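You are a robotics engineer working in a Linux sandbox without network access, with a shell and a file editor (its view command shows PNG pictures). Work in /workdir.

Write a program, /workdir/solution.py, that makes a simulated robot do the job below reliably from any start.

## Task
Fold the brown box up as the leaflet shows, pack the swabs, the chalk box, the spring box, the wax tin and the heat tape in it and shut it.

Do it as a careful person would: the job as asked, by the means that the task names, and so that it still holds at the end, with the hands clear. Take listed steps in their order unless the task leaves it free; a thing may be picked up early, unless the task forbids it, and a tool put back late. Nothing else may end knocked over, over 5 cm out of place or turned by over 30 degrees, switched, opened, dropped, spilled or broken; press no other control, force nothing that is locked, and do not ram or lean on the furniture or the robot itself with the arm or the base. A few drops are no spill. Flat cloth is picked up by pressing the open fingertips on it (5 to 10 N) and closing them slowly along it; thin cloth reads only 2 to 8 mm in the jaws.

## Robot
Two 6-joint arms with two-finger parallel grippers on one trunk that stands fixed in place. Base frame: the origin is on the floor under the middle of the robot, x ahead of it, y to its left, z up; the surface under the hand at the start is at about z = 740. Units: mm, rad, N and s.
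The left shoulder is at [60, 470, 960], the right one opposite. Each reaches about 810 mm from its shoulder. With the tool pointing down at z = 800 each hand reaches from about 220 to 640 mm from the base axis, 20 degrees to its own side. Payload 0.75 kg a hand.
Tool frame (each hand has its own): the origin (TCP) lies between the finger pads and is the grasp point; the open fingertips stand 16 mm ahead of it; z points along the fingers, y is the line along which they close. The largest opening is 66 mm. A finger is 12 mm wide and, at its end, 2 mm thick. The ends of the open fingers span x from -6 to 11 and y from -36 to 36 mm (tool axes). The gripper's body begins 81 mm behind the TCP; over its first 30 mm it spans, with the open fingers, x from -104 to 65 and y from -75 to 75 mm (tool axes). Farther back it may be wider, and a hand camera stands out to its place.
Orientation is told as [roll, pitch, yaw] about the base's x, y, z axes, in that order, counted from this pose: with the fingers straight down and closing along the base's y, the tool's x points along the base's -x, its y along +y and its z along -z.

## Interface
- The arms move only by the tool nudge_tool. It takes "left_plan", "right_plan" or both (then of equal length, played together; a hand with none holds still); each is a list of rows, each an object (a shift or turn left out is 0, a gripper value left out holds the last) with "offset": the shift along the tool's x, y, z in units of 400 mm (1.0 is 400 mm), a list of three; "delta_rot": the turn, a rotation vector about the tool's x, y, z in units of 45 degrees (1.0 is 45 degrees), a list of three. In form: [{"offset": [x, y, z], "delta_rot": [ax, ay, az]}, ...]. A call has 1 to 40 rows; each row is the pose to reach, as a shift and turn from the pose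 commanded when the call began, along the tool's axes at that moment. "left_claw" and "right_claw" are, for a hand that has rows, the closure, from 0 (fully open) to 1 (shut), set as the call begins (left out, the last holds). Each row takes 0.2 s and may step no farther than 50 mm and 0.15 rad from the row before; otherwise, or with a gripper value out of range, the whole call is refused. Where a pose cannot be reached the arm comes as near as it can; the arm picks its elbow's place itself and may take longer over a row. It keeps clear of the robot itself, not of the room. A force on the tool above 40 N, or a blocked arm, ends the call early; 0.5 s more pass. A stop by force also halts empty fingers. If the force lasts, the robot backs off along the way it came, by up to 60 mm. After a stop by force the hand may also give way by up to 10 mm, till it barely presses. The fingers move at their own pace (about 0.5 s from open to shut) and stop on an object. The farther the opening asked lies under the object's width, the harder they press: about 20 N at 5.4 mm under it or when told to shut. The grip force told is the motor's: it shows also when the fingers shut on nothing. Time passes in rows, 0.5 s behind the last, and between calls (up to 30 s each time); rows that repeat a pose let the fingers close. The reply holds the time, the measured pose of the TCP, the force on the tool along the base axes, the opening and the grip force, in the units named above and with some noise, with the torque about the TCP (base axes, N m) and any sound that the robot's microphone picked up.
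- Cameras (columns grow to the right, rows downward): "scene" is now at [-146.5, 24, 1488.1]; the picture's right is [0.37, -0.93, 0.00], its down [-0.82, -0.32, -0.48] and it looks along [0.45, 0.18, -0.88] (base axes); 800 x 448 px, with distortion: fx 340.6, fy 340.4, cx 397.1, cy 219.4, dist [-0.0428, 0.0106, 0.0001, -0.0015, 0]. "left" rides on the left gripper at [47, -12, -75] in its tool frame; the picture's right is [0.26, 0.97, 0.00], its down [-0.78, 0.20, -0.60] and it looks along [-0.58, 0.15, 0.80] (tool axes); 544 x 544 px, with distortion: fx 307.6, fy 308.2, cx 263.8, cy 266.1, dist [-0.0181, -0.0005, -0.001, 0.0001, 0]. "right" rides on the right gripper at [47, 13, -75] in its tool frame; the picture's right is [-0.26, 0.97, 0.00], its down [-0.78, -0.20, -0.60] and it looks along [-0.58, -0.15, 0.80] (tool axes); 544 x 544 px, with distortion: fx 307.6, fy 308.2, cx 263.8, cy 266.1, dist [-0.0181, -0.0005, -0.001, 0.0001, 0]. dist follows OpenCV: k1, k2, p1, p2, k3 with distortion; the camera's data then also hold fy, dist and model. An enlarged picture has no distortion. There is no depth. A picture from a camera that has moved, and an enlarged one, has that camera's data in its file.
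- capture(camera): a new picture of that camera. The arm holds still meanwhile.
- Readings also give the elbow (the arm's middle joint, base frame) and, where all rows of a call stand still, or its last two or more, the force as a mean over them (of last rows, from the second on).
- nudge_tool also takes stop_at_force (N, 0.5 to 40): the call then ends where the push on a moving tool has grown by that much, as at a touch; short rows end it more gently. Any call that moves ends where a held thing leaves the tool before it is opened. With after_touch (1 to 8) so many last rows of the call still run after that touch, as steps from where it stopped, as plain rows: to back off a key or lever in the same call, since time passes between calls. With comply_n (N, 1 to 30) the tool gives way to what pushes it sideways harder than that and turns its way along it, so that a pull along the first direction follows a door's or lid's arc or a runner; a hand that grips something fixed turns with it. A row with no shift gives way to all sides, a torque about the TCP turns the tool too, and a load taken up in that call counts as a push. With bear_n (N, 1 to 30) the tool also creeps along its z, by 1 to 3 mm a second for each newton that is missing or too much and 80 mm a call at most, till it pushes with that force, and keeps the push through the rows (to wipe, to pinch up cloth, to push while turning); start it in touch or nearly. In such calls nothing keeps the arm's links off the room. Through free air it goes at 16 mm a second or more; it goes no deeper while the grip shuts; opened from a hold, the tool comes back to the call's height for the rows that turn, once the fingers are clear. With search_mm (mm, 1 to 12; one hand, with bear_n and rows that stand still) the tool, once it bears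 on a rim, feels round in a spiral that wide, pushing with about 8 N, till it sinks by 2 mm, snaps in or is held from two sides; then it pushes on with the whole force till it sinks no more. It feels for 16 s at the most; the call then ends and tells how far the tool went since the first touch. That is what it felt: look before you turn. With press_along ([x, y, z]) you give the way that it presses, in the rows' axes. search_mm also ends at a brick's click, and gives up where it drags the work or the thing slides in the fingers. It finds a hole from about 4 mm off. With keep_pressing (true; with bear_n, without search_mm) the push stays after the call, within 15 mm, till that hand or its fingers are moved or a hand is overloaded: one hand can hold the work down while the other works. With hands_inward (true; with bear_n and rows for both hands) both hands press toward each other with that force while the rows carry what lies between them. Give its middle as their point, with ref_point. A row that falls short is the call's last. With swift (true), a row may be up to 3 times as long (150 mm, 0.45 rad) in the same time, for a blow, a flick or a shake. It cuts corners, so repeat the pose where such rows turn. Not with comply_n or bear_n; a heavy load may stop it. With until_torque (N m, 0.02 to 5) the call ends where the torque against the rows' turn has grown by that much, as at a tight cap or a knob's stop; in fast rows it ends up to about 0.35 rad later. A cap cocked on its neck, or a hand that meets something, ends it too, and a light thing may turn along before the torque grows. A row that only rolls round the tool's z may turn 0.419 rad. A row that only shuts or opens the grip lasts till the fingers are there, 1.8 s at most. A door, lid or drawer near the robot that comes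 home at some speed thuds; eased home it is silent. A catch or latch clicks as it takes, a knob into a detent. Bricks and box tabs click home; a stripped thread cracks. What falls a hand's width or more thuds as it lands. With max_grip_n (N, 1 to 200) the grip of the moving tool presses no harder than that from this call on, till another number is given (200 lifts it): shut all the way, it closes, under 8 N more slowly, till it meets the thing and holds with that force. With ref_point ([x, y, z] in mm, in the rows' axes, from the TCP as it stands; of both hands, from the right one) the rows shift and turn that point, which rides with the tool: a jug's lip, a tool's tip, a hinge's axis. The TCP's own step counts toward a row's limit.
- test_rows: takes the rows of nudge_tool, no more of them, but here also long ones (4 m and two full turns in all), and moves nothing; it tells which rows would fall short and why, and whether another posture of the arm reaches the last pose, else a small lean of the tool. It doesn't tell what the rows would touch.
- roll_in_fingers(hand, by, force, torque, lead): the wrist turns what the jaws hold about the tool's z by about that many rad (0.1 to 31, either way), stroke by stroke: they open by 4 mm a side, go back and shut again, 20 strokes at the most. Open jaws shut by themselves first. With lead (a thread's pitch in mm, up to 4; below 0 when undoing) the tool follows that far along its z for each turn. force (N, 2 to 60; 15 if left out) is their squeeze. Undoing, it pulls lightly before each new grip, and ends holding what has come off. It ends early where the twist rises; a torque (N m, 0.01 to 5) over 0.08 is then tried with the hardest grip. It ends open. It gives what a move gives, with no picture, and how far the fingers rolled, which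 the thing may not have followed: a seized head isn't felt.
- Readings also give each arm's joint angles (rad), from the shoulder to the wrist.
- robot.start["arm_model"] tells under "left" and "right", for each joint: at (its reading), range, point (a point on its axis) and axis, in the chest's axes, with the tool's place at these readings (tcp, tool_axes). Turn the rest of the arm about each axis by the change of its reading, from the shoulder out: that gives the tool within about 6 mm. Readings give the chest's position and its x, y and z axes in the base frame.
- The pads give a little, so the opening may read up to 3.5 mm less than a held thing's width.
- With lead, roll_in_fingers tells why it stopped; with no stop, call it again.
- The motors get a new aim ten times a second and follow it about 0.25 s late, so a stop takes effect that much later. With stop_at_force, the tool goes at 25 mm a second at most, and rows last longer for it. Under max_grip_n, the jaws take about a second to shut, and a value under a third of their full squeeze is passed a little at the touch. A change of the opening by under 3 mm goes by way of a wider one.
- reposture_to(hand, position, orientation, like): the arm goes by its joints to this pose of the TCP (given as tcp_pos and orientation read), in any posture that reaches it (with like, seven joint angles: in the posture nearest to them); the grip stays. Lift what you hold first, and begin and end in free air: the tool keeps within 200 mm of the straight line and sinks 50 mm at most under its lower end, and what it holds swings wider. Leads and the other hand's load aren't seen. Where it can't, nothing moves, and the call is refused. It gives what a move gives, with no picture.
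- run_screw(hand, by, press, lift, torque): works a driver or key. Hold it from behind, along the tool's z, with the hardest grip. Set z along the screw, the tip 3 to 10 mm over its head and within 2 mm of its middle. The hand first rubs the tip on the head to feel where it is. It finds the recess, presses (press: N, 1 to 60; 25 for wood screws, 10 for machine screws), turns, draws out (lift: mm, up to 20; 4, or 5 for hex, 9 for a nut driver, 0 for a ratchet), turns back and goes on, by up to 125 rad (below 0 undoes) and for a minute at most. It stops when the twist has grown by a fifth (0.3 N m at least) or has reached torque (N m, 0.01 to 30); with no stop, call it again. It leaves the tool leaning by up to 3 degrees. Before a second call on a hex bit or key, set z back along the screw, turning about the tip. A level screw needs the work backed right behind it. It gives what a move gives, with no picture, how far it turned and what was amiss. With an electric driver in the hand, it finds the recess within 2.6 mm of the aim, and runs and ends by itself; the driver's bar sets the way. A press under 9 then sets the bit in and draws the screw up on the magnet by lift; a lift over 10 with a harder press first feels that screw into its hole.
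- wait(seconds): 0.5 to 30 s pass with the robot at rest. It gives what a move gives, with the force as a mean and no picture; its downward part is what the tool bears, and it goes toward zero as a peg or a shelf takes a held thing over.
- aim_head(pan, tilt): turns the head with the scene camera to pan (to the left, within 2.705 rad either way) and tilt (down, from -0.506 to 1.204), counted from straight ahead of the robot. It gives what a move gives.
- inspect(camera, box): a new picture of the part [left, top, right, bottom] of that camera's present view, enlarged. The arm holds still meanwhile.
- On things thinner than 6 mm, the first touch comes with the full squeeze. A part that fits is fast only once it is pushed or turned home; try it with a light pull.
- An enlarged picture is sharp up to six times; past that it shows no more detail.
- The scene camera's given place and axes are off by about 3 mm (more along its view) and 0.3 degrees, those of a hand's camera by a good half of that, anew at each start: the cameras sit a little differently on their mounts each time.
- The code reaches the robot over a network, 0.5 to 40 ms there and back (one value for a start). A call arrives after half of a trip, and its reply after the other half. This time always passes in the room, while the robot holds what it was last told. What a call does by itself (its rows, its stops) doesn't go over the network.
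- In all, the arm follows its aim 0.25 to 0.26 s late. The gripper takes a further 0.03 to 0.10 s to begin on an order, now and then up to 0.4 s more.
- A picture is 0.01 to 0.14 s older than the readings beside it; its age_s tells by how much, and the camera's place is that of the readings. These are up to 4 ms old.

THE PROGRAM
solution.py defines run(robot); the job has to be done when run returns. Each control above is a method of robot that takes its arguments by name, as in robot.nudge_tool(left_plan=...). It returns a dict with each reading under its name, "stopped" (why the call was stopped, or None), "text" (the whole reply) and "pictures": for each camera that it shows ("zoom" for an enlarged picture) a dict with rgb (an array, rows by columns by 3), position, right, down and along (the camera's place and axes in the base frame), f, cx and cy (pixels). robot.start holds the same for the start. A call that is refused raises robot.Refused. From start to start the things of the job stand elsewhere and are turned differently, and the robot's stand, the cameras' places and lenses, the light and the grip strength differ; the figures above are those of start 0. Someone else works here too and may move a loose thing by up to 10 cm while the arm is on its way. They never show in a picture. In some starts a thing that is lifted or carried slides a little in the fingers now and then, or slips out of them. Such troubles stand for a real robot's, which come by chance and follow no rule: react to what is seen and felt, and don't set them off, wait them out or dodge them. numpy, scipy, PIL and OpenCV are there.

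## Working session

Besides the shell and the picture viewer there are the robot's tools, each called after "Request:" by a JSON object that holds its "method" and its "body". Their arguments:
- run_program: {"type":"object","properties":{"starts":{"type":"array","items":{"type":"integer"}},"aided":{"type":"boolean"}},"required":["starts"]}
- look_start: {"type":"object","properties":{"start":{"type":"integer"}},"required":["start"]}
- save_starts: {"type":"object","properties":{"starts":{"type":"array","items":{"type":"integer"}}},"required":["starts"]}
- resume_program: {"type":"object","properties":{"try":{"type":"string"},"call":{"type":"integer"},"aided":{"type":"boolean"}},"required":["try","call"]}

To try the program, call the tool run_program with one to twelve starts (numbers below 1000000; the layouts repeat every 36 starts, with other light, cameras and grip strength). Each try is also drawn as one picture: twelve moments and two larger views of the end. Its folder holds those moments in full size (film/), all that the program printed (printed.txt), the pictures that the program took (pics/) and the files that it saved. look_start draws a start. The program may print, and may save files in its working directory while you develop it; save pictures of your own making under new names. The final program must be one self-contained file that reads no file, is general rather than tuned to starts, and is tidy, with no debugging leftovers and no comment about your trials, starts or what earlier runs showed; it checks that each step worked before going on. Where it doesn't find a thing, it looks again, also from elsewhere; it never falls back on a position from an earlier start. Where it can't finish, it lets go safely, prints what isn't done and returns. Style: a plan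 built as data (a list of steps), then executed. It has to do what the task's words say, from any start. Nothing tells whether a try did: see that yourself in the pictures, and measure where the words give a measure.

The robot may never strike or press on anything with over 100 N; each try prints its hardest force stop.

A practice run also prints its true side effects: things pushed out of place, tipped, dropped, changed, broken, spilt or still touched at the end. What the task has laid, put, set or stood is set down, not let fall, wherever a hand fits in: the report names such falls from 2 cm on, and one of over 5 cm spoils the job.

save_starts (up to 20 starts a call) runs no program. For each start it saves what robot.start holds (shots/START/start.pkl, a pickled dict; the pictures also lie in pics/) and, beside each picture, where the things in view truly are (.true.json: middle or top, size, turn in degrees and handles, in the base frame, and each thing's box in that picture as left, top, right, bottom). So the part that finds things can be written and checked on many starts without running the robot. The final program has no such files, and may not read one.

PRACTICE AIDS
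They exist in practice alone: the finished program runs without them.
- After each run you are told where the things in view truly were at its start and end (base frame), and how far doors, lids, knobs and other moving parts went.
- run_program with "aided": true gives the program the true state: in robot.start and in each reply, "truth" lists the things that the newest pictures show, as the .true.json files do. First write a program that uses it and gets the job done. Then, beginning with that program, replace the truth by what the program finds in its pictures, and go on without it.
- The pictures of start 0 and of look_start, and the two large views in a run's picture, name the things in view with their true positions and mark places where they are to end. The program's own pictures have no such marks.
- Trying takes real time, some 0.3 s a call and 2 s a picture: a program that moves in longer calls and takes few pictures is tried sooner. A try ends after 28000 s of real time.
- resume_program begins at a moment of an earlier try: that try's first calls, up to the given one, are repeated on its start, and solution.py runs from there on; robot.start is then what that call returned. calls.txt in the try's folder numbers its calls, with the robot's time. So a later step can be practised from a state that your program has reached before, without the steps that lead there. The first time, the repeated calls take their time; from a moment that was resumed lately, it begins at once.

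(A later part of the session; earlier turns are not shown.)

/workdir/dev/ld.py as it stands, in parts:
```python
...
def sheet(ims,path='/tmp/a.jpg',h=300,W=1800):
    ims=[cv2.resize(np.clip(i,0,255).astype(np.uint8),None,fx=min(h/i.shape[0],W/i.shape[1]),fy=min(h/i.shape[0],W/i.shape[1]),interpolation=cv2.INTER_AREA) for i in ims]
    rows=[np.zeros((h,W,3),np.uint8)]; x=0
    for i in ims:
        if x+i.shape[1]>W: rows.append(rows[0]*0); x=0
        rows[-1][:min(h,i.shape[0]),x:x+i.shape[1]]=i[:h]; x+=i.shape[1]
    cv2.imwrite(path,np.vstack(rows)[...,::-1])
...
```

Request:
{"method": "run_program", "body": {"starts": [216,218,223,226,229,231,232,234,239,241,244,250]}}

```text
start 216: the program ran to its end; ended at 891 s after 496 calls; force stops 0; side effects: none; picture: runs/101_start216/film.png
truly, at the start (base frame, mm): brown box middle [372.0, -133.0, 741.0], turned 162.0 degrees; swabs middle [421.0, 138.0, 750.0], turned -171.0 degrees; brown box inside top [372.0, -135.0, 743.0], turned 162.0 degrees; chalk box middle [290.0, 211.0, 749.0], turned 11.0 degrees; spring box middle [567.0, -3.0, 750.0], turned 16.0 degrees; wax tin middle [535.0, 100.0, 750.0], turned 59.0 degrees; heat tape middle [580.0, 225.0, 749.0], turned -55.0 degrees; brown box inner wall middle [428.0, 33.0, 741.0], turned to 0.0 degrees (shut 90.0, open 0.0); brown box wall top middle [419.0, 7.0, 741.0], turned to -0.0 degrees (shut 90.0, open 0.0); brown box right side middle [248.0, -92.0, 741.0], turned to 0.0 degrees (shut 90.0, open 0.0); brown box right front ear middle [287.0, 24.0, 741.0], turned to -0.0 degrees (shut 90.0, open 0.0); brown box front wall middle [410.0, -18.0, 741.0], turned to -0.0 degrees (shut 90.0, open 0.0); brown box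 back wall middle [334.0, -248.0, 741.0], turned to 0.0 degrees (shut 90.0, open 0.0); brown box right back ear middle [211.0, -206.0, 741.0], turned to 0.0 degrees (shut 90.0, open 0.0); brown box left side middle [496.0, -174.0, 741.0], turned to 0.0 degrees (shut 90.0, open 0.0); brown box left front ear middle [535.0, -58.0, 741.0], turned to -0.0 degrees (shut 90.0, open 0.0)
truly, at the end (base frame, mm): brown box middle [379.0, -35.0, 741.0], turned -180.0 degrees; brown box inside top [379.0, -36.0, 743.0], turned -180.0 degrees; cross bar middle [352.0, 605.0, 749.0], turned 1.0 degrees; spacer block middle [525.0, 608.0, 751.0], turned -3.0 degrees; baby sleeve middle [371.0, 673.0, 746.0], turned -91.0 degrees
truly, parts that move: brown box inner wall turns from 90 (shut) to 0 (open) degrees: 0 at the start, 0 to 107.2 on the way, 89.1 at the end; brown box wall top turns from 90 (shut) to 0 (open) degrees: -0 at the start, -0.2 to 98 on the way, 90.1 at the end; brown box right side turns from 90 (shut) to 0 (open) degrees: 0 at the start, 0 to 152.8 on the way, 89.6 at the end; brown box right front ear turns from 90 (shut) to 0 (open) degrees: -0 at the start, -46.4 to 154.7 on the way, 89.6 at the end; brown box front wall turns from 90 (shut) to 0 (open) degrees: -0 at the start, -2.2 to 90.6 on the way, 89.4 at the end; brown box back wall turns from 90 (shut) to 0 (open) degrees: 0 at the start, -1.2 to 30.1 on the way, 30 at the end; brown box right back ear turns from 90 (shut) to 0 (open) degrees: 0 at the start, -46.9 to 155.1 on the way, 89.9 at the end; brown box left side turns from 90 (shut) to 0 (open) degrees: 0 at the start, 0 to 150 on the way, 89.4 at the end
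Done: the box is folded, packed and shut.

start 218: the program ran to its end; ended at 938 s after 533 calls; force stops 0; side effects: none; picture: runs/101_start218/film.png
truly, at the start (base frame, mm): brown box middle [438.0, -260.0, 741.0], turned -175.0 degrees; swabs middle [284.0, 151.0, 750.0], turned 89.0 degrees; brown box inside top [438.0, -262.0, 743.0], turned -175.0 degrees; chalk box middle [489.0, 22.0, 749.0], turned 142.0 degrees; spring box middle [616.0, -49.0, 750.0], turned 164.0 degrees; wax tin middle [305.0, 2.0, 750.0], turned -72.0 degrees; heat tape middle [393.0, 1.0, 749.0], turned 23.0 degrees; brown box front wall middle [427.0, -140.0, 741.0], turned to -0.0 degrees (shut 90.0, open 0.0); brown box right front ear middle [297.0, -149.0, 741.0], turned to -0.0 degrees (shut 90.0, open 0.0); brown box wall top middle [425.0, -112.0, 741.0], turned to -0.0 degrees (shut 90.0, open 0.0); brown box right side middle [308.0, -271.0, 741.0], turned to 0.0 degrees (shut 90.0, open 0.0); brown box inner wall middle [422.0, -86.0, 741.0], turned to 0.0 degrees (shut 90.0, open 0.0); brown box left front ear middle [557.0, -126.0, 741.0], turned to -0.0 degrees (shut 90.0, open 0.0); brown box left side middle [568.0, -248.0, 741.0], turned to 0.0 degrees (shut 90.0, open 0.0); brown box back wall middle [448.0, -380.0, 741.0], turned to -0.0 degrees (shut 90.0, open 0.0); brown box right back ear middle [318.0, -391.0, 741.0], turned to 0.0 degrees (shut 90.0, open 0.0)
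truly, at the end (base frame, mm): brown box middle [384.0, -33.0, 741.0], turned 179.0 degrees; brown box inside top [383.0, -35.0, 743.0], turned 179.0 degrees; cross bar middle [352.0, 505.0, 749.0], turned 1.0 degrees; baby sleeve middle [371.0, 573.0, 746.0], turned -91.0 degrees; spacer block middle [525.0, 508.0, 751.0], turned -3.0 degrees; brown box back wall middle [382.0, -130.0, 766.0], turned to 90.5 degrees (shut 90.0, open 0.0)
truly, parts that move: brown box front wall turns from 90 (shut) to 0 (open) degrees: -0 at the start, -2.1 to 90.6 on the way, 89.4 at the end; brown box right front ear turns from 90 (shut) to 0 (open) degrees: -0 at the start, -37.7 to 154.8 on the way, 89.6 at the end; brown box wall top turns from 90 (shut) to 0 (open) degrees: -0 at the start, -0.2 to 98 on the way, 89.9 at the end; brown box right side turns from 90 (shut) to 0 (open) degrees: 0 at the start, 0 to 150.8 on the way, 89.4 at the end; brown box inner wall turns from 90 (shut) to 0 (open) degrees: 0 at the start, 0 to 108.6 on the way, 89.3 at the end; brown box left front ear turns from 90 (shut) to 0 (open) degrees: -0 at the start, -33.2 to 153.4 on the way, 89.6 at the end; brown box left side turns from 90 (shut) to 0 (open) degrees: 0 at the start, 0 to 150 on the way, 89.4 at the end; brown box back wall turns from 90 (shut) to 0 (open) degrees: -0 at the start, -1.1 to 90.5 on the way, 90.5 at the end
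Done: the box is folded, packed and shut.

start 223: the program ran to its end; ended at 958 s after 531 calls; force stops 0; side effects: none; picture: runs/101_start223/film.png
truly, at the start (base frame, mm): brown box middle [537.0, -268.0, 741.0], turned -180.0 degrees; swabs middle [292.0, 11.0, 750.0], turned 46.0 degrees; brown box inside top [537.0, -269.0, 743.0], turned -180.0 degrees; chalk box middle [405.0, -65.0, 749.0], turned 37.0 degrees; spring box middle [298.0, -229.0, 750.0], turned -38.0 degrees; wax tin middle [423.0, 89.0, 750.0], turned 114.0 degrees; heat tape middle [364.0, 200.0, 749.0], turned -49.0 degrees; brown box right side middle [406.0, -268.0, 741.0], turned to 0.0 degrees (shut 90.0, open 0.0); brown box right back ear middle [407.0, -388.0, 741.0], turned to 0.0 degrees (shut 90.0, open 0.0); brown box right front ear middle [406.0, -146.0, 741.0], turned to -0.0 degrees (shut 90.0, open 0.0); brown box back wall middle [537.0, -388.0, 741.0], turned to -0.0 degrees (shut 90.0, open 0.0); brown box right lid wing middle [417.0, -507.0, 741.0], turned to 0.0 degrees (shut 90.0, open 0.0); brown box front wall middle [537.0, -147.0, 741.0], turned to -0.0 degrees (shut 90.0, open 0.0); brown box lid middle [538.0, -504.0, 741.0], turned to 0.0 degrees (shut 90.0, open 0.0); brown box wall top middle [536.0, -119.0, 741.0], turned to -0.0 degrees (shut 90.0, open 0.0); brown box inner wall middle [536.0, -92.0, 741.0], turned to 0.0 degrees (shut 90.0, open 0.0)
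truly, at the end (base frame, mm): brown box middle [384.0, -29.0, 741.0], turned -180.0 degrees; brown box inside top [384.0, -31.0, 743.0], turned -180.0 degrees; cross bar middle [352.0, 505.0, 749.0], turned 1.0 degrees; baby sleeve middle [371.0, 573.0, 746.0], turned -91.0 degrees; spacer block middle [525.0, 508.0, 751.0], turned -3.0 degrees
truly, parts that move: brown box right side turns from 90 (shut) to 0 (open) degrees: 0 at the start, 0 to 150.3 on the way, 89.4 at the end; brown box right back ear turns from 90 (shut) to 0 (open) degrees: 0 at the start, -36.1 to 154 on the way, 89.9 at the end; brown box right front ear turns from 90 (shut) to 0 (open) degrees: -0 at the start, -35.6 to 153.5 on the way, 89.6 at the end; brown box back wall turns from 90 (shut) to 0 (open) degrees: -0 at the start, -1 to 26.2 on the way, 26.1 at the end; brown box right lid wing turns from 90 (shut) to 0 (open) degrees: 0 at the start, 0 to 108.3 on the way, 87.8 at the end; brown box front wall turns from 90 (shut) to 0 (open) degrees: -0 at the start, -2.9 to 90.5 on the way, 89.4 at the end; brown box lid turns from 90 (shut) to 0 (open) degrees: 0 at the start, -6.8 to 91.9 on the way, 91.9 at the end; brown box wall top turns from 90 (shut) to 0 (open) degrees: -0 at the start, -0.2 to 97.8 on the way, 88.4 at the end
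Done: the box is folded, packed and shut.

start 226: the program ran to its end; ended at 867 s after 481 calls; force stops 0; side effects: none; picture: runs/101_start226/film.png
truly, at the start (base frame, mm): brown box middle [392.0, -155.0, 741.0], turned 154.0 degrees; swabs middle [303.0, 113.0, 750.0], turned 82.0 degrees; brown box inside top [391.0, -157.0, 743.0], turned 154.0 degrees; chalk box middle [502.0, 268.0, 749.0], turned -59.0 degrees; spring box middle [607.0, 93.0, 750.0], turned 20.0 degrees; wax tin middle [324.0, 290.0, 750.0], turned 26.0 degrees; heat tape middle [444.0, 150.0, 749.0], turned -72.0 degrees; brown box right side middle [274.0, -97.0, 741.0], turned to 0.0 degrees (shut 90.0, open 0.0); brown box right front ear middle [329.0, 12.0, 741.0], turned to -0.0 degrees (shut 90.0, open 0.0); brown box front wall middle [445.0, -47.0, 741.0], turned to -0.0 degrees (shut 90.0, open 0.0); brown box wall top middle [457.0, -22.0, 741.0], turned to -0.0 degrees (shut 90.0, open 0.0); brown box inner wall middle [469.0, 2.0, 741.0], turned to 0.0 degrees (shut 90.0, open 0.0); brown box right back ear middle [221.0, -205.0, 741.0], turned to 0.0 degrees (shut 90.0, open 0.0); brown box back wall middle [338.0, -263.0, 741.0], turned to -0.0 degrees (shut 90.0, open 0.0); brown box left side middle [509.0, -213.0, 741.0], turned to 0.0 degrees (shut 90.0, open 0.0); brown box left front ear middle [563.0, -103.0, 741.0], turned to -0.0 degrees (shut 90.0, open 0.0)
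truly, at the end (base frame, mm): brown box middle [384.0, -28.0, 741.0], turned 179.0 degrees; brown box inside top [384.0, -30.0, 743.0], turned 179.0 degrees; cross bar middle [352.0, 705.0, 749.0], turned 1.0 degrees; spacer block middle [525.0, 708.0, 751.0], turned -3.0 degrees; baby sleeve middle [371.0, 773.0, 746.0], turned -91.0 degrees
truly, parts that move: brown box right side turns from 90 (shut) to 0 (open) degrees: 0 at the start, 0 to 153.2 on the way, 89.7 at the end; brown box right front ear turns from 90 (shut) to 0 (open) degrees: -0 at the start, -47.4 to 154.3 on the way, 89.6 at the end; brown box front wall turns from 90 (shut) to 0 (open) degrees: -0 at the start, -1.9 to 90.7 on the way, 89.4 at the end; brown box wall top turns from 90 (shut) to 0 (open) degrees: -0 at the start, -0.2 to 98.1 on the way, 91.2 at the end; brown box inner wall turns from 90 (shut) to 0 (open) degrees: 0 at the start, 0 to 109.3 on the way, 87.9 at the end; brown box right back ear turns from 90 (shut) to 0 (open) degrees: 0 at the start, -47.8 to 155.2 on the way, 90 at the end; brown box back wall turns from 90 (shut) to 0 (open) degrees: -0 at the start, -1.2 to 29.9 on the way, 29.6 at the end; brown box left side turns from 90 (shut) to 0 (open) degrees: 0 at the start, 0 to 150 on the way, 89.4 at the end
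Done: the box is folded, packed and shut.

start 229: the program ran to its end; ended at 883 s after 495 calls; force stops 0; side effects: none; picture: runs/101_start229/film.png
truly, at the start (base frame, mm): brown box middle [414.0, -277.0, 741.0], turned 176.0 degrees; swabs middle [604.0, 98.0, 750.0], turned -171.0 degrees; brown box inside top [414.0, -279.0, 743.0], turned 176.0 degrees; chalk box middle [398.0, 175.0, 749.0], turned 17.0 degrees; spring box middle [578.0, -7.0, 750.0], turned 85.0 degrees; wax tin middle [380.0, 258.0, 750.0], turned -140.0 degrees; heat tape middle [413.0, 39.0, 749.0], turned -27.0 degrees; brown box right front ear middle [292.0, -146.0, 741.0], turned to -0.0 degrees (shut 90.0, open 0.0); brown box front wall middle [422.0, -157.0, 741.0], turned to -0.0 degrees (shut 90.0, open 0.0); brown box wall top middle [424.0, -129.0, 741.0], turned to -0.0 degrees (shut 90.0, open 0.0); brown box inner wall middle [426.0, -103.0, 741.0], turned to 0.0 degrees (shut 90.0, open 0.0); brown box right side middle [284.0, -269.0, 741.0], turned to 0.0 degrees (shut 90.0, open 0.0); brown box left front ear middle [552.0, -164.0, 741.0], turned to -0.0 degrees (shut 90.0, open 0.0); brown box right back ear middle [276.0, -389.0, 741.0], turned to 0.0 degrees (shut 90.0, open 0.0); brown box left side middle [544.0, -286.0, 741.0], turned to 0.0 degrees (shut 90.0, open 0.0); brown box back wall middle [406.0, -398.0, 741.0], turned to -0.0 degrees (shut 90.0, open 0.0)
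truly, at the end (base frame, mm): brown box middle [382.0, -32.0, 741.0], turned -179.0 degrees; brown box inside top [382.0, -34.0, 743.0], turned -179.0 degrees; cross bar middle [402.0, 555.0, 749.0], turned 1.0 degrees; baby sleeve middle [421.0, 623.0, 746.0], turned -91.0 degrees; spacer block middle [575.0, 558.0, 751.0], turned -3.0 degrees
truly, parts that move: brown box right front ear turns from 90 (shut) to 0 (open) degrees: -0 at the start, -31.6 to 155.2 on the way, 89.6 at the end; brown box front wall turns from 90 (shut) to 0 (open) degrees: -0 at the start, -1.2 to 90.6 on the way, 89.4 at the end; brown box wall top turns from 90 (shut) to 0 (open) degrees: -0 at the start, -0.2 to 98 on the way, 92 at the end; brown box inner wall turns from 90 (shut) to 0 (open) degrees: 0 at the start, 0 to 109.6 on the way, 87.1 at the end; brown box right side turns from 90 (shut) to 0 (open) degrees: 0 at the start, 0 to 149.2 on the way, 89.4 at the end; brown box left front ear turns from 90 (shut) to 0 (open) degrees: -0 at the start, -35.4 to 150.7 on the way, 89.6 at the end; brown box right back ear turns from 90 (shut) to 0 (open) degrees: 0 at the start, -32.2 to 153.5 on the way, 89.9 at the end; brown box left side turns from 90 (shut) to 0 (open) degrees: 0 at the start, 0 to 150.6 on the way, 89.7 at the end
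Done: the box is folded, packed and shut.

start 231: the program ran to its end; ended at 868 s after 481 calls; force stops 0; side effects: none; picture: runs/101_start231/film.png
truly, at the start (base frame, mm): brown box middle [414.0, -278.0, 741.0], turned 175.0 degrees; swabs middle [344.0, 200.0, 750.0], turned -60.0 degrees; brown box inside top [413.0, -280.0, 743.0], turned 175.0 degrees; chalk box middle [343.0, 98.0, 749.0], turned 29.0 degrees; spring box middle [637.0, 75.0, 750.0], turned -140.0 degrees; wax tin middle [482.0, 0.0, 750.0], turned -143.0 degrees; heat tape middle [538.0, 211.0, 749.0], turned -144.0 degrees; brown box right front ear middle [295.0, -144.0, 741.0], turned to -0.0 degrees (shut 90.0, open 0.0); brown box front wall middle [424.0, -158.0, 741.0], turned to -0.0 degrees (shut 90.0, open 0.0); brown box right side middle [283.0, -266.0, 741.0], turned to 0.0 degrees (shut 90.0, open 0.0); brown box wall top middle [427.0, -130.0, 741.0], turned to -0.0 degrees (shut 90.0, open 0.0); brown box inner wall middle [429.0, -104.0, 741.0], turned to 0.0 degrees (shut 90.0, open 0.0); brown box right back ear middle [273.0, -386.0, 741.0], turned to 0.0 degrees (shut 90.0, open 0.0); brown box left front ear middle [555.0, -167.0, 741.0], turned to -0.0 degrees (shut 90.0, open 0.0); brown box back wall middle [403.0, -398.0, 741.0], turned to -0.0 degrees (shut 90.0, open 0.0); brown box left side middle [544.0, -289.0, 741.0], turned to 0.0 degrees (shut 90.0, open 0.0)
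truly, at the end (base frame, mm): brown box middle [387.0, -36.0, 741.0], turned 179.0 degrees; brown box inside top [387.0, -38.0, 743.0], turned 179.0 degrees; cross bar middle [402.0, 555.0, 749.0], turned 1.0 degrees; baby sleeve middle [421.0, 623.0, 746.0], turned -91.0 degrees; spacer block middle [575.0, 558.0, 751.0], turned -3.0 degrees; brown box back wall middle [386.0, -133.0, 766.0], turned to 90.5 degrees (shut 90.0, open 0.0)
truly, parts that move: brown box right front ear turns from 90 (shut) to 0 (open) degrees: -0 at the start, -38 to 154.7 on the way, 89.6 at the end; brown box front wall turns from 90 (shut) to 0 (open) degrees: -0 at the start, -2.2 to 90.6 on the way, 89.4 at the end; brown box right side turns from 90 (shut) to 0 (open) degrees: 0 at the start, 0 to 150.9 on the way, 89.8 at the end; brown box wall top turns from 90 (shut) to 0 (open) degrees: -0 at the start, -0.3 to 97.7 on the way, 94.9 at the end; brown box inner wall turns from 90 (shut) to 0 (open) degrees: 0 at the start, 0 to 108.3 on the way, 84.3 at the end; brown box right back ear turns from 90 (shut) to 0 (open) degrees: 0 at the start, -38.5 to 153.9 on the way, 89.9 at the end; brown box left front ear turns from 90 (shut) to 0 (open) degrees: -0 at the start, -32.6 to 151.5 on the way, 89.6 at the end; brown box back wall turns from 90 (shut) to 0 (open) degrees: -0 at the start, -0.7 to 90.5 on the way, 90.5 at the end
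Done: the box is folded, packed and shut.

start 232: the program ran to its end; ended at 905 s after 513 calls; force stops 0; side effects: none; picture: runs/101_start232/film.png
truly, at the start (base frame, mm): brown box middle [378.0, -195.0, 741.0], turned -174.0 degrees; swabs middle [476.0, 169.0, 750.0], turned -7.0 degrees; brown box inside top [378.0, -197.0, 743.0], turned -174.0 degrees; chalk box middle [423.0, 87.0, 749.0], turned 175.0 degrees; spring box middle [566.0, 80.0, 750.0], turned 90.0 degrees; wax tin middle [285.0, 93.0, 750.0], turned 64.0 degrees; heat tape middle [402.0, 301.0, 749.0], turned -131.0 degrees; brown box front wall middle [366.0, -75.0, 741.0], turned to -0.0 degrees (shut 90.0, open 0.0); brown box wall top middle [363.0, -48.0, 741.0], turned to -0.0 degrees (shut 90.0, open 0.0); brown box right front ear middle [235.0, -86.0, 741.0], turned to -0.0 degrees (shut 90.0, open 0.0); brown box right side middle [248.0, -208.0, 741.0], turned to 0.0 degrees (shut 90.0, open 0.0); brown box inner wall middle [360.0, -21.0, 741.0], turned to 0.0 degrees (shut 90.0, open 0.0); brown box left front ear middle [495.0, -60.0, 741.0], turned to -0.0 degrees (shut 90.0, open 0.0); brown box left side middle [508.0, -182.0, 741.0], turned to 0.0 degrees (shut 90.0, open 0.0); brown box back wall middle [390.0, -315.0, 741.0], turned to -0.0 degrees (shut 90.0, open 0.0); brown box right back ear middle [260.0, -328.0, 741.0], turned to 0.0 degrees (shut 90.0, open 0.0)
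truly, at the end (base frame, mm): brown box middle [384.0, -32.0, 741.0], turned -179.0 degrees; brown box inside top [384.0, -34.0, 743.0], turned -179.0 degrees; cross bar middle [352.0, 655.0, 749.0], turned 1.0 degrees; spacer block middle [525.0, 658.0, 751.0], turned -3.0 degrees; baby sleeve middle [371.0, 723.0, 746.0], turned -91.0 degrees; brown box back wall middle [386.0, -128.0, 766.0], turned to 90.5 degrees (shut 90.0, open 0.0)
truly, parts that move: brown box front wall turns from 90 (shut) to 0 (open) degrees: -0 at the start, -5.7 to 90.6 on the way, 89.4 at the end; brown box wall top turns from 90 (shut) to 0 (open) degrees: -0 at the start, -0.2 to 97.9 on the way, 90.9 at the end; brown box right front ear turns from 90 (shut) to 0 (open) degrees: -0 at the start, -32.3 to 154.2 on the way, 89.6 at the end; brown box right side turns from 90 (shut) to 0 (open) degrees: 0 at the start, 0 to 149.5 on the way, 89.4 at the end; brown box inner wall turns from 90 (shut) to 0 (open) degrees: 0 at the start, 0 to 109.2 on the way, 88.2 at the end; brown box left front ear turns from 90 (shut) to 0 (open) degrees: -0 at the start, -36.5 to 148 on the way, 89.6 at the end; brown box left side turns from 90 (shut) to 0 (open) degrees: 0 at the start, 0 to 150.9 on the way, 89.7 at the end; brown box back wall turns from 90 (shut) to 0 (open) degrees: -0 at the start, -1.4 to 90.5 on the way, 90.5 at the end
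Done: the box is folded, packed and shut.

start 234: the program ran to its end; ended at 907 s after 518 calls; force stops 1, the hardest at 40 N; side effects: none; picture: runs/101_start234/film.png
truly, at the start (base frame, mm): brown box middle [368.0, -242.0, 741.0], turned 167.0 degrees; swabs middle [530.0, 123.0, 750.0], turned 1.0 degrees; brown box inside top [368.0, -243.0, 743.0], turned 167.0 degrees; chalk box middle [463.0, 199.0, 749.0], turned -63.0 degrees; spring box middle [291.0, 127.0, 750.0], turned -51.0 degrees; wax tin middle [561.0, 2.0, 750.0], turned -32.0 degrees; heat tape middle [445.0, -22.0, 749.0], turned -87.0 degrees; brown box front wall middle [396.0, -124.0, 741.0], turned to -0.0 degrees (shut 90.0, open 0.0); brown box right side middle [241.0, -212.0, 741.0], turned to 0.0 degrees (shut 90.0, open 0.0); brown box wall top middle [402.0, -97.0, 741.0], turned to -0.0 degrees (shut 90.0, open 0.0); brown box inner wall middle [408.0, -71.0, 741.0], turned to 0.0 degrees (shut 90.0, open 0.0); brown box back wall middle [341.0, -359.0, 741.0], turned to -0.0 degrees (shut 90.0, open 0.0); brown box right front ear middle [269.0, -93.0, 741.0], turned to -0.0 degrees (shut 90.0, open 0.0); brown box left side middle [496.0, -272.0, 741.0], turned to 0.0 degrees (shut 90.0, open 0.0); brown box right back ear middle [214.0, -329.0, 741.0], turned to 0.0 degrees (shut 90.0, open 0.0); brown box left front ear middle [523.0, -152.0, 741.0], turned to -0.0 degrees (shut 90.0, open 0.0)
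truly, at the end (base frame, mm): brown box middle [378.0, -29.0, 741.0], turned -180.0 degrees; brown box inside top [378.0, -31.0, 743.0], turned -180.0 degrees; cross bar middle [352.0, 605.0, 749.0], turned 1.0 degrees; spacer block middle [525.0, 608.0, 751.0], turned -3.0 degrees; baby sleeve middle [371.0, 673.0, 746.0], turned -91.0 degrees; box leaflet middle [686.0, -288.0, 873.0], turned -88.0 degrees
truly, parts that move: brown box front wall turns from 90 (shut) to 0 (open) degrees: -0 at the start, -2.7 to 90.6 on the way, 89.4 at the end; brown box right side turns from 90 (shut) to 0 (open) degrees: 0 at the start, 0 to 157.6 on the way, 89.8 at the end; brown box wall top turns from 90 (shut) to 0 (open) degrees: -0 at the start, -0.2 to 97.9 on the way, 94.7 at the end; brown box inner wall turns from 90 (shut) to 0 (open) degrees: 0 at the start, 0 to 109.5 on the way, 84.4 at the end; brown box back wall turns from 90 (shut) to 0 (open) degrees: -0 at the start, -1 to 28.8 on the way, 28.3 at the end; brown box right front ear turns from 90 (shut) to 0 (open) degrees: -0 at the start, -62.9 to 155 on the way, 89.6 at the end; brown box left side turns from 90 (shut) to 0 (open) degrees: 0 at the start, 0 to 151 on the way, 89.8 at the end; brown box right back ear turns from 90 (shut) to 0 (open) degrees: 0 at the start, -63.3 to 155.9 on the way, 90.3 at the end
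Could not slide the flat box into reach: a move ended early: stopped in row 4 (right hand): the force on the tool passed its limit at 40 N (the readings are from after the stop); the commanded pose is now the measured one.
Done: the box is folded, packed and shut.

start 239: the program ran to its end; ended at 899 s after 503 calls; force stops 0; side effects: none; picture: runs/101_start239/film.png
truly, at the start (base frame, mm): brown box middle [437.0, -215.0, 741.0], turned -172.0 degrees; swabs middle [480.0, 182.0, 750.0], turned 115.0 degrees; brown box inside top [438.0, -217.0, 743.0], turned -172.0 degrees; chalk box middle [384.0, 276.0, 749.0], turned -116.0 degrees; spring box middle [562.0, 44.0, 750.0], turned -142.0 degrees; wax tin middle [440.0, 73.0, 750.0], turned 112.0 degrees; heat tape middle [288.0, 33.0, 749.0], turned 78.0 degrees; brown box right side middle [308.0, -234.0, 741.0], turned to 0.0 degrees (shut 90.0, open 0.0); brown box right front ear middle [290.0, -113.0, 741.0], turned to -0.0 degrees (shut 90.0, open 0.0); brown box front wall middle [420.0, -96.0, 741.0], turned to -0.0 degrees (shut 90.0, open 0.0); brown box wall top middle [416.0, -69.0, 741.0], turned to -0.0 degrees (shut 90.0, open 0.0); brown box inner wall middle [412.0, -42.0, 741.0], turned to 0.0 degrees (shut 90.0, open 0.0); brown box right back ear middle [326.0, -353.0, 741.0], turned to 0.0 degrees (shut 90.0, open 0.0); brown box back wall middle [455.0, -335.0, 741.0], turned to -0.0 degrees (shut 90.0, open 0.0); brown box left side middle [567.0, -196.0, 741.0], turned to 0.0 degrees (shut 90.0, open 0.0); brown box left front ear middle [549.0, -75.0, 741.0], turned to -0.0 degrees (shut 90.0, open 0.0)
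truly, at the end (base frame, mm): brown box middle [386.0, -28.0, 741.0], turned 180.0 degrees; brown box inside top [386.0, -29.0, 743.0], turned 180.0 degrees; cross bar middle [352.0, 605.0, 749.0], turned 1.0 degrees; spacer block middle [525.0, 608.0, 751.0], turned -3.0 degrees; baby sleeve middle [371.0, 673.0, 746.0], turned -91.0 degrees
truly, parts that move: brown box right side turns from 90 (shut) to 0 (open) degrees: 0 at the start, 0 to 153.4 on the way, 89.6 at the end; brown box right front ear turns from 90 (shut) to 0 (open) degrees: -0 at the start, -48.2 to 154.9 on the way, 89.6 at the end; brown box front wall turns from 90 (shut) to 0 (open) degrees: -0 at the start, -1.4 to 90.6 on the way, 89.4 at the end; brown box wall top turns from 90 (shut) to 0 (open) degrees: -0 at the start, -0.2 to 97.9 on the way, 92.4 at the end; brown box inner wall turns from 90 (shut) to 0 (open) degrees: 0 at the start, 0 to 109.4 on the way, 86.8 at the end; brown box right back ear turns from 90 (shut) to 0 (open) degrees: 0 at the start, -48.6 to 155.3 on the way, 90.1 at the end; brown box back wall turns from 90 (shut) to 0 (open) degrees: -0 at the start, -1.2 to 31.5 on the way, 31.1 at the end; brown box left side turns from 90 (shut) to 0 (open) degrees: 0 at the start, 0 to 150.6 on the way, 89.6 at the end
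Done: the box is folded, packed and shut.

start 241: the program ran to its end; ended at 867 s after 486 calls; force stops 0; side effects: none; picture: runs/101_start241/film.png
truly, at the start (base frame, mm): brown box middle [408.0, -288.0, 741.0], turned -178.0 degrees; swabs middle [425.0, 77.0, 750.0], turned 2.0 degrees; brown box inside top [408.0, -290.0, 743.0], turned -178.0 degrees; chalk box middle [390.0, -14.0, 749.0], turned -116.0 degrees; spring box middle [571.0, -22.0, 750.0], turned -47.0 degrees; wax tin middle [551.0, 147.0, 750.0], turned 54.0 degrees; heat tape middle [380.0, 161.0, 749.0], turned 28.0 degrees; brown box left side middle [539.0, -284.0, 741.0], turned to 0.0 degrees (shut 90.0, open 0.0); brown box back wall middle [412.0, -409.0, 741.0], turned to -0.0 degrees (shut 90.0, open 0.0); brown box left back ear middle [542.0, -404.0, 741.0], turned to 0.0 degrees (shut 90.0, open 0.0); brown box front wall middle [404.0, -167.0, 741.0], turned to -0.0 degrees (shut 90.0, open 0.0); brown box left front ear middle [535.0, -161.0, 741.0], turned to -0.0 degrees (shut 90.0, open 0.0); brown box wall top middle [403.0, -140.0, 741.0], turned to -0.0 degrees (shut 90.0, open 0.0); brown box inner wall middle [403.0, -113.0, 741.0], turned to 0.0 degrees (shut 90.0, open 0.0); brown box right side middle [277.0, -292.0, 741.0], turned to 0.0 degrees (shut 90.0, open 0.0); brown box right back ear middle [281.0, -412.0, 741.0], turned to 0.0 degrees (shut 90.0, open 0.0)
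truly, at the end (base frame, mm): brown box middle [373.0, -31.0, 741.0], turned -180.0 degrees; brown box inside top [373.0, -33.0, 743.0], turned -180.0 degrees; cross bar middle [352.0, 555.0, 749.0], turned 1.0 degrees; baby sleeve middle [371.0, 623.0, 746.0], turned -91.0 degrees; spacer block middle [525.0, 558.0, 751.0], turned -3.0 degrees; brown box back wall middle [374.0, -127.0, 766.0], turned to 90.5 degrees (shut 90.0, open 0.0)
truly, parts that move: brown box left side turns from 90 (shut) to 0 (open) degrees: 0 at the start, 0 to 150.8 on the way, 89.4 at the end; brown box back wall turns from 90 (shut) to 0 (open) degrees: -0 at the start, -1 to 90.5 on the way, 90.5 at the end; brown box left back ear turns from 90 (shut) to 0 (open) degrees: 0 at the start, -36.6 to 150.9 on the way, 89.8 at the end; brown box front wall turns from 90 (shut) to 0 (open) degrees: -0 at the start, -5.6 to 90.6 on the way, 89.4 at the end; brown box left front ear turns from 90 (shut) to 0 (open) degrees: -0 at the start, -36.1 to 149.3 on the way, 89.6 at the end; brown box wall top turns from 90 (shut) to 0 (open) degrees: -0 at the start, -0.2 to 97.9 on the way, 89.2 at the end; brown box inner wall turns from 90 (shut) to 0 (open) degrees: 0 at the start, 0 to 108.9 on the way, 90 at the end; brown box right side turns from 90 (shut) to 0 (open) degrees: 0 at the start, 0 to 150 on the way, 89.4 at the end
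Done: the box is folded, packed and shut.

start 244: the program ran to its end; ended at 1011 s after 556 calls; force stops 0; side effects: none; picture: runs/101_start244/film.png
truly, at the start (base frame, mm): brown box middle [521.0, -277.0, 741.0], turned 172.0 degrees; swabs middle [541.0, 112.0, 750.0], turned 136.0 degrees; brown box inside top [520.0, -278.0, 743.0], turned 172.0 degrees; chalk box middle [564.0, -4.0, 749.0], turned -171.0 degrees; spring box middle [409.0, -57.0, 750.0], turned -120.0 degrees; wax tin middle [434.0, 57.0, 750.0], turned -162.0 degrees; heat tape middle [349.0, 163.0, 749.0], turned 79.0 degrees; brown box right side middle [391.0, -258.0, 741.0], turned to 0.0 degrees (shut 90.0, open 0.0); brown box right front ear middle [408.0, -137.0, 741.0], turned to -0.0 degrees (shut 90.0, open 0.0); brown box right back ear middle [375.0, -378.0, 741.0], turned to 0.0 degrees (shut 90.0, open 0.0); brown box front wall middle [537.0, -157.0, 741.0], turned to -0.0 degrees (shut 90.0, open 0.0); brown box back wall middle [504.0, -396.0, 741.0], turned to -0.0 degrees (shut 90.0, open 0.0); brown box wall top middle [541.0, -130.0, 741.0], turned to -0.0 degrees (shut 90.0, open 0.0); brown box inner wall middle [545.0, -103.0, 741.0], turned to 0.0 degrees (shut 90.0, open 0.0); brown box right lid wing middle [368.0, -497.0, 741.0], turned to 0.0 degrees (shut 90.0, open 0.0); brown box lid middle [488.0, -511.0, 741.0], turned to 0.0 degrees (shut 90.0, open 0.0)
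truly, at the end (base frame, mm): brown box middle [382.0, -27.0, 741.0], turned -178.0 degrees; brown box inside top [382.0, -29.0, 743.0], turned -178.0 degrees; cross bar middle [402.0, 555.0, 749.0], turned 1.0 degrees; baby sleeve middle [421.0, 623.0, 746.0], turned -91.0 degrees; spacer block middle [575.0, 558.0, 751.0], turned -3.0 degrees
truly, parts that move: brown box right side turns from 90 (shut) to 0 (open) degrees: 0 at the start, 0 to 150.5 on the way, 89.6 at the end; brown box right front ear turns from 90 (shut) to 0 (open) degrees: -0 at the start, -36.5 to 154.6 on the way, 89.6 at the end; brown box right back ear turns from 90 (shut) to 0 (open) degrees: 0 at the start, -37 to 154.9 on the way, 90.1 at the end; brown box front wall turns from 90 (shut) to 0 (open) degrees: -0 at the start, -1.3 to 90.6 on the way, 89.4 at the end; brown box back wall turns from 90 (shut) to 0 (open) degrees: -0 at the start, -0.6 to 33.1 on the way, 26.9 at the end; brown box wall top turns from 90 (shut) to 0 (open) degrees: -0 at the start, -0.2 to 97.9 on the way, 93.6 at the end; brown box inner wall turns from 90 (shut) to 0 (open) degrees: 0 at the start, 0 to 109 on the way, 85.5 at the end; brown box right lid wing turns from 90 (shut) to 0 (open) degrees: 0 at the start, 0 to 108.3 on the way, 87.8 at the end
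Could not fold in the far wing: the far wing springs back too far.
Done: the box is folded, packed and shut.

start 250: the program ran to its end; ended at 985 s after 545 calls; force stops 0; side effects: none; picture: runs/101_start250/film.png
truly, at the start (base frame, mm): brown box middle [421.0, -307.0, 741.0], turned 177.0 degrees; swabs middle [375.0, 177.0, 750.0], turned -5.0 degrees; brown box inside top [421.0, -309.0, 743.0], turned 177.0 degrees; chalk box middle [413.0, -22.0, 749.0], turned -158.0 degrees; spring box middle [564.0, -62.0, 750.0], turned 172.0 degrees; wax tin middle [290.0, -30.0, 750.0], turned 12.0 degrees; heat tape middle [467.0, 72.0, 749.0], turned -53.0 degrees; brown box back wall middle [414.0, -427.0, 741.0], turned to -0.0 degrees (shut 90.0, open 0.0); brown box left back ear middle [544.0, -434.0, 741.0], turned to 0.0 degrees (shut 90.0, open 0.0); brown box left side middle [551.0, -314.0, 741.0], turned to 0.0 degrees (shut 90.0, open 0.0); brown box right back ear middle [283.0, -419.0, 741.0], turned to 0.0 degrees (shut 90.0, open 0.0); brown box right side middle [290.0, -299.0, 741.0], turned to 0.0 degrees (shut 90.0, open 0.0); brown box lid middle [407.0, -543.0, 741.0], turned to 0.0 degrees (shut 90.0, open 0.0); brown box inner wall middle [431.0, -132.0, 741.0], turned to 0.0 degrees (shut 90.0, open 0.0); brown box front wall middle [428.0, -186.0, 741.0], turned to -0.0 degrees (shut 90.0, open 0.0); brown box left lid wing middle [527.0, -553.0, 741.0], turned to 0.0 degrees (shut 90.0, open 0.0)
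truly, at the end (base frame, mm): brown box middle [369.0, -26.0, 741.0], turned 179.0 degrees; brown box inside top [369.0, -28.0, 743.0], turned 179.0 degrees; cross bar middle [352.0, 505.0, 749.0], turned 1.0 degrees; baby sleeve middle [371.0, 573.0, 746.0], turned -91.0 degrees; spacer block middle [525.0, 508.0, 751.0], turned -3.0 degrees; box leaflet middle [739.0, -399.0, 873.0], turned -73.0 degrees
truly, parts that move: brown box back wall turns from 90 (shut) to 0 (open) degrees: -0 at the start, -1.2 to 29.1 on the way, 28.8 at the end; brown box left back ear turns from 90 (shut) to 0 (open) degrees: 0 at the start, -36.7 to 151.1 on the way, 89.9 at the end; brown box left side turns from 90 (shut) to 0 (open) degrees: 0 at the start, 0 to 150.9 on the way, 89.7 at the end; brown box right back ear turns from 90 (shut) to 0 (open) degrees: 0 at the start, -40.5 to 153.8 on the way, 89.9 at the end; brown box right side turns from 90 (shut) to 0 (open) degrees: 0 at the start, 0 to 151.5 on the way, 89.4 at the end; brown box lid turns from 90 (shut) to 0 (open) degrees: 0 at the start, -7.8 to 91.9 on the way, 91.9 at the end; brown box inner wall turns from 90 (shut) to 0 (open) degrees: 0 at the start, 0 to 108.8 on the way, 88.8 at the end; brown box front wall turns from 90 (shut) to 0 (open) degrees: -0 at the start, -4.4 to 90.6 on the way, 89.4 at the end
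Done: the box is folded, packed and shut.
```

```bash
cd /workdir/dev && cat > ends.py <<'E'
from ld import *
ims=[]
for d in sorted(glob.glob('../runs/%s_*'%sys.argv[1])):
    z=sorted(glob.glob(d+'/pics/*zoom.png'),key=lambda f:int(os.path.basename(f).split('_')[0]))
    for f in (z[-2],z[-1]):
        im=cv2.imread(f)[...,::-1]; h,w=im.shape[:2]
        im=np.ascontiguousarray(cv2.resize(im[:,:min(w,int(h*1.2))],(300,250),interpolation=cv2.INTER_AREA)); cv2.putText(im,d[-3:],(4,16),0,.6,(255,0,0),2); ims.append(im)
sheet(ims,h=250)
E
python ends.py 101
```

```text
(no output)
```

View /tmp/a.jpg

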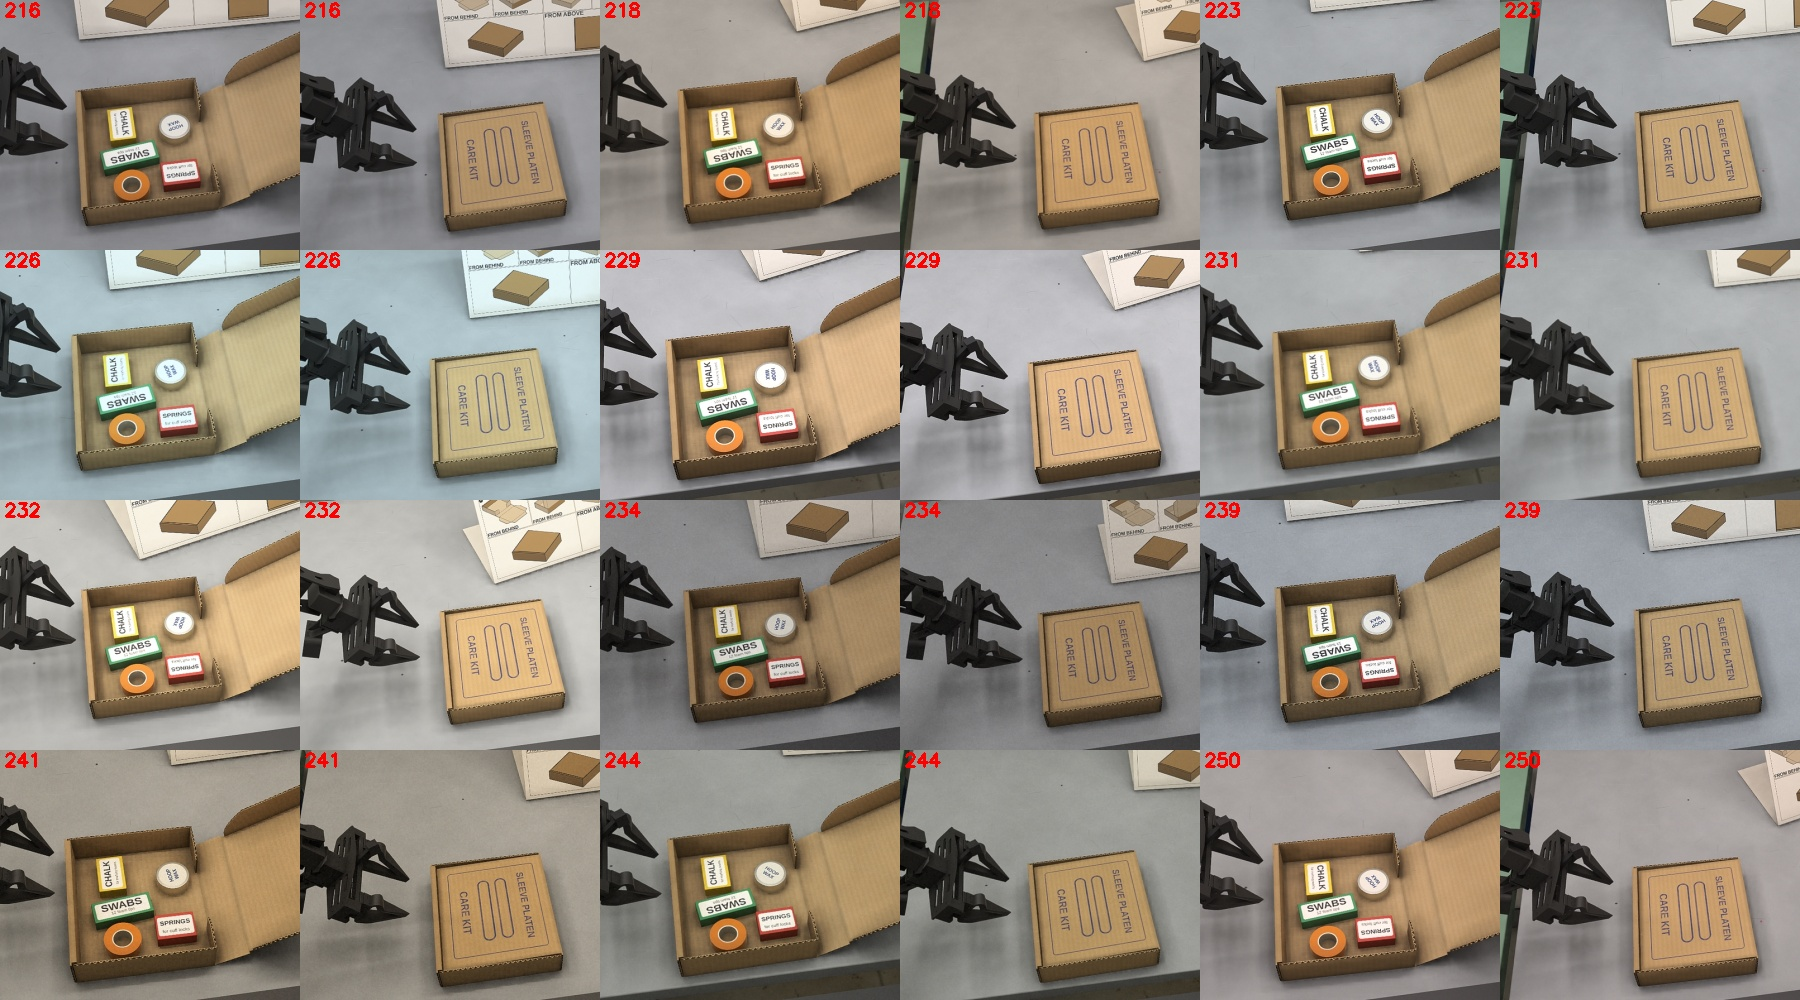

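```bash
cd /workdir && sed -n 45,125p runs/101_start234/calls.txt | awk '{printf "%s %.1f %s; ",$1,$2-p,substr($4,1,4); p=$2}'; echo; ls runs/101_start234/pics/*.png | xargs -n1 basename | sort -n | sed -n 14,40p | tr '\n' ' '
```

```text
45 63.4 capt; 46 3.2 nudg; 47 2.0 insp; 48 6.0 nudg; 49 0.0 capt; 50 2.3 nudg; 51 1.4 nudg; 52 1.9 nudg; 53 3.5 nudg; 54 1.9 nudg; 55 1.9 nudg; 56 1.1 nudg; 57 2.1 nudg; 58 1.6 nudg; 59 2.7 nudg; 60 0.0 insp; 61 3.6 nudg; 62 0.0 insp; 63 0.1 capt; 64 3.0 nudg; 65 1.5 nudg; 66 0.9 nudg; 67 1.3 nudg; 68 1.1 nudg; 69 2.3 nudg; 70 1.1 nudg; 71 2.3 nudg; 72 0.8 repo; 73 1.5 nudg; 74 1.5 nudg; 75 0.7 repo; 76 2.3 nudg; 77 0.1 insp; 78 2.7 nudg; 79 0.0 insp; 80 0.1 capt; 81 3.0 nudg; 82 1.5 nudg; 83 0.9 nudg; 84 1.7 nudg; 85 1.7 nudg; 86 0.1 insp; 87 0.0 capt; 88 3.6 nudg; 89 0.1 insp; 90 0.1 capt; 91 2.3 nudg; 92 1.7 nudg; 93 1.5 nudg; 94 1.6 nudg; 95 2.9 nudg; 96 1.5 wait; 97 0.9 nudg; 98 1.5 nudg; 99 1.7 nudg; 100 0.0 insp; 101 0.1 capt; 102 1.7 nudg; 103 1.8 nudg; 104 1.5 nudg; 105 1.1 nudg; 106 3.6 nudg; 107 1.5 wait; 108 1.4 nudg; 109 0.9 nudg; 110 0.9 nudg; 111 2.3 nudg; 112 2.1 nudg; 113 0.8 repo; 114 0.0 insp; 115 0.1 capt; 116 2.3 nudg; 117 1.5 nudg; 118 1.7 nudg; 119 1.9 nudg; 120 0.9 nudg; 121 4.0 nudg; 122 8.5 wait; 123 3.9 nudg; 124 2.4 nudg; 125 0.0 insp; 
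039_right.png 043_right.png 047_right.png 050_right.png 054_right.png 056_zoom.png 060_left.png 074_zoom.png 077_zoom.png 078_right.png 095_zoom.png 097_zoom.png 098_right.png 105_zoom.png 106_right.png 109_zoom.png 110_right.png 122_zoom.png 123_right.png 138_zoom.png 139_right.png 151_zoom.png 152_right.png 154_zoom.png 155_right.png 167_zoom.png 168_right.png 
```

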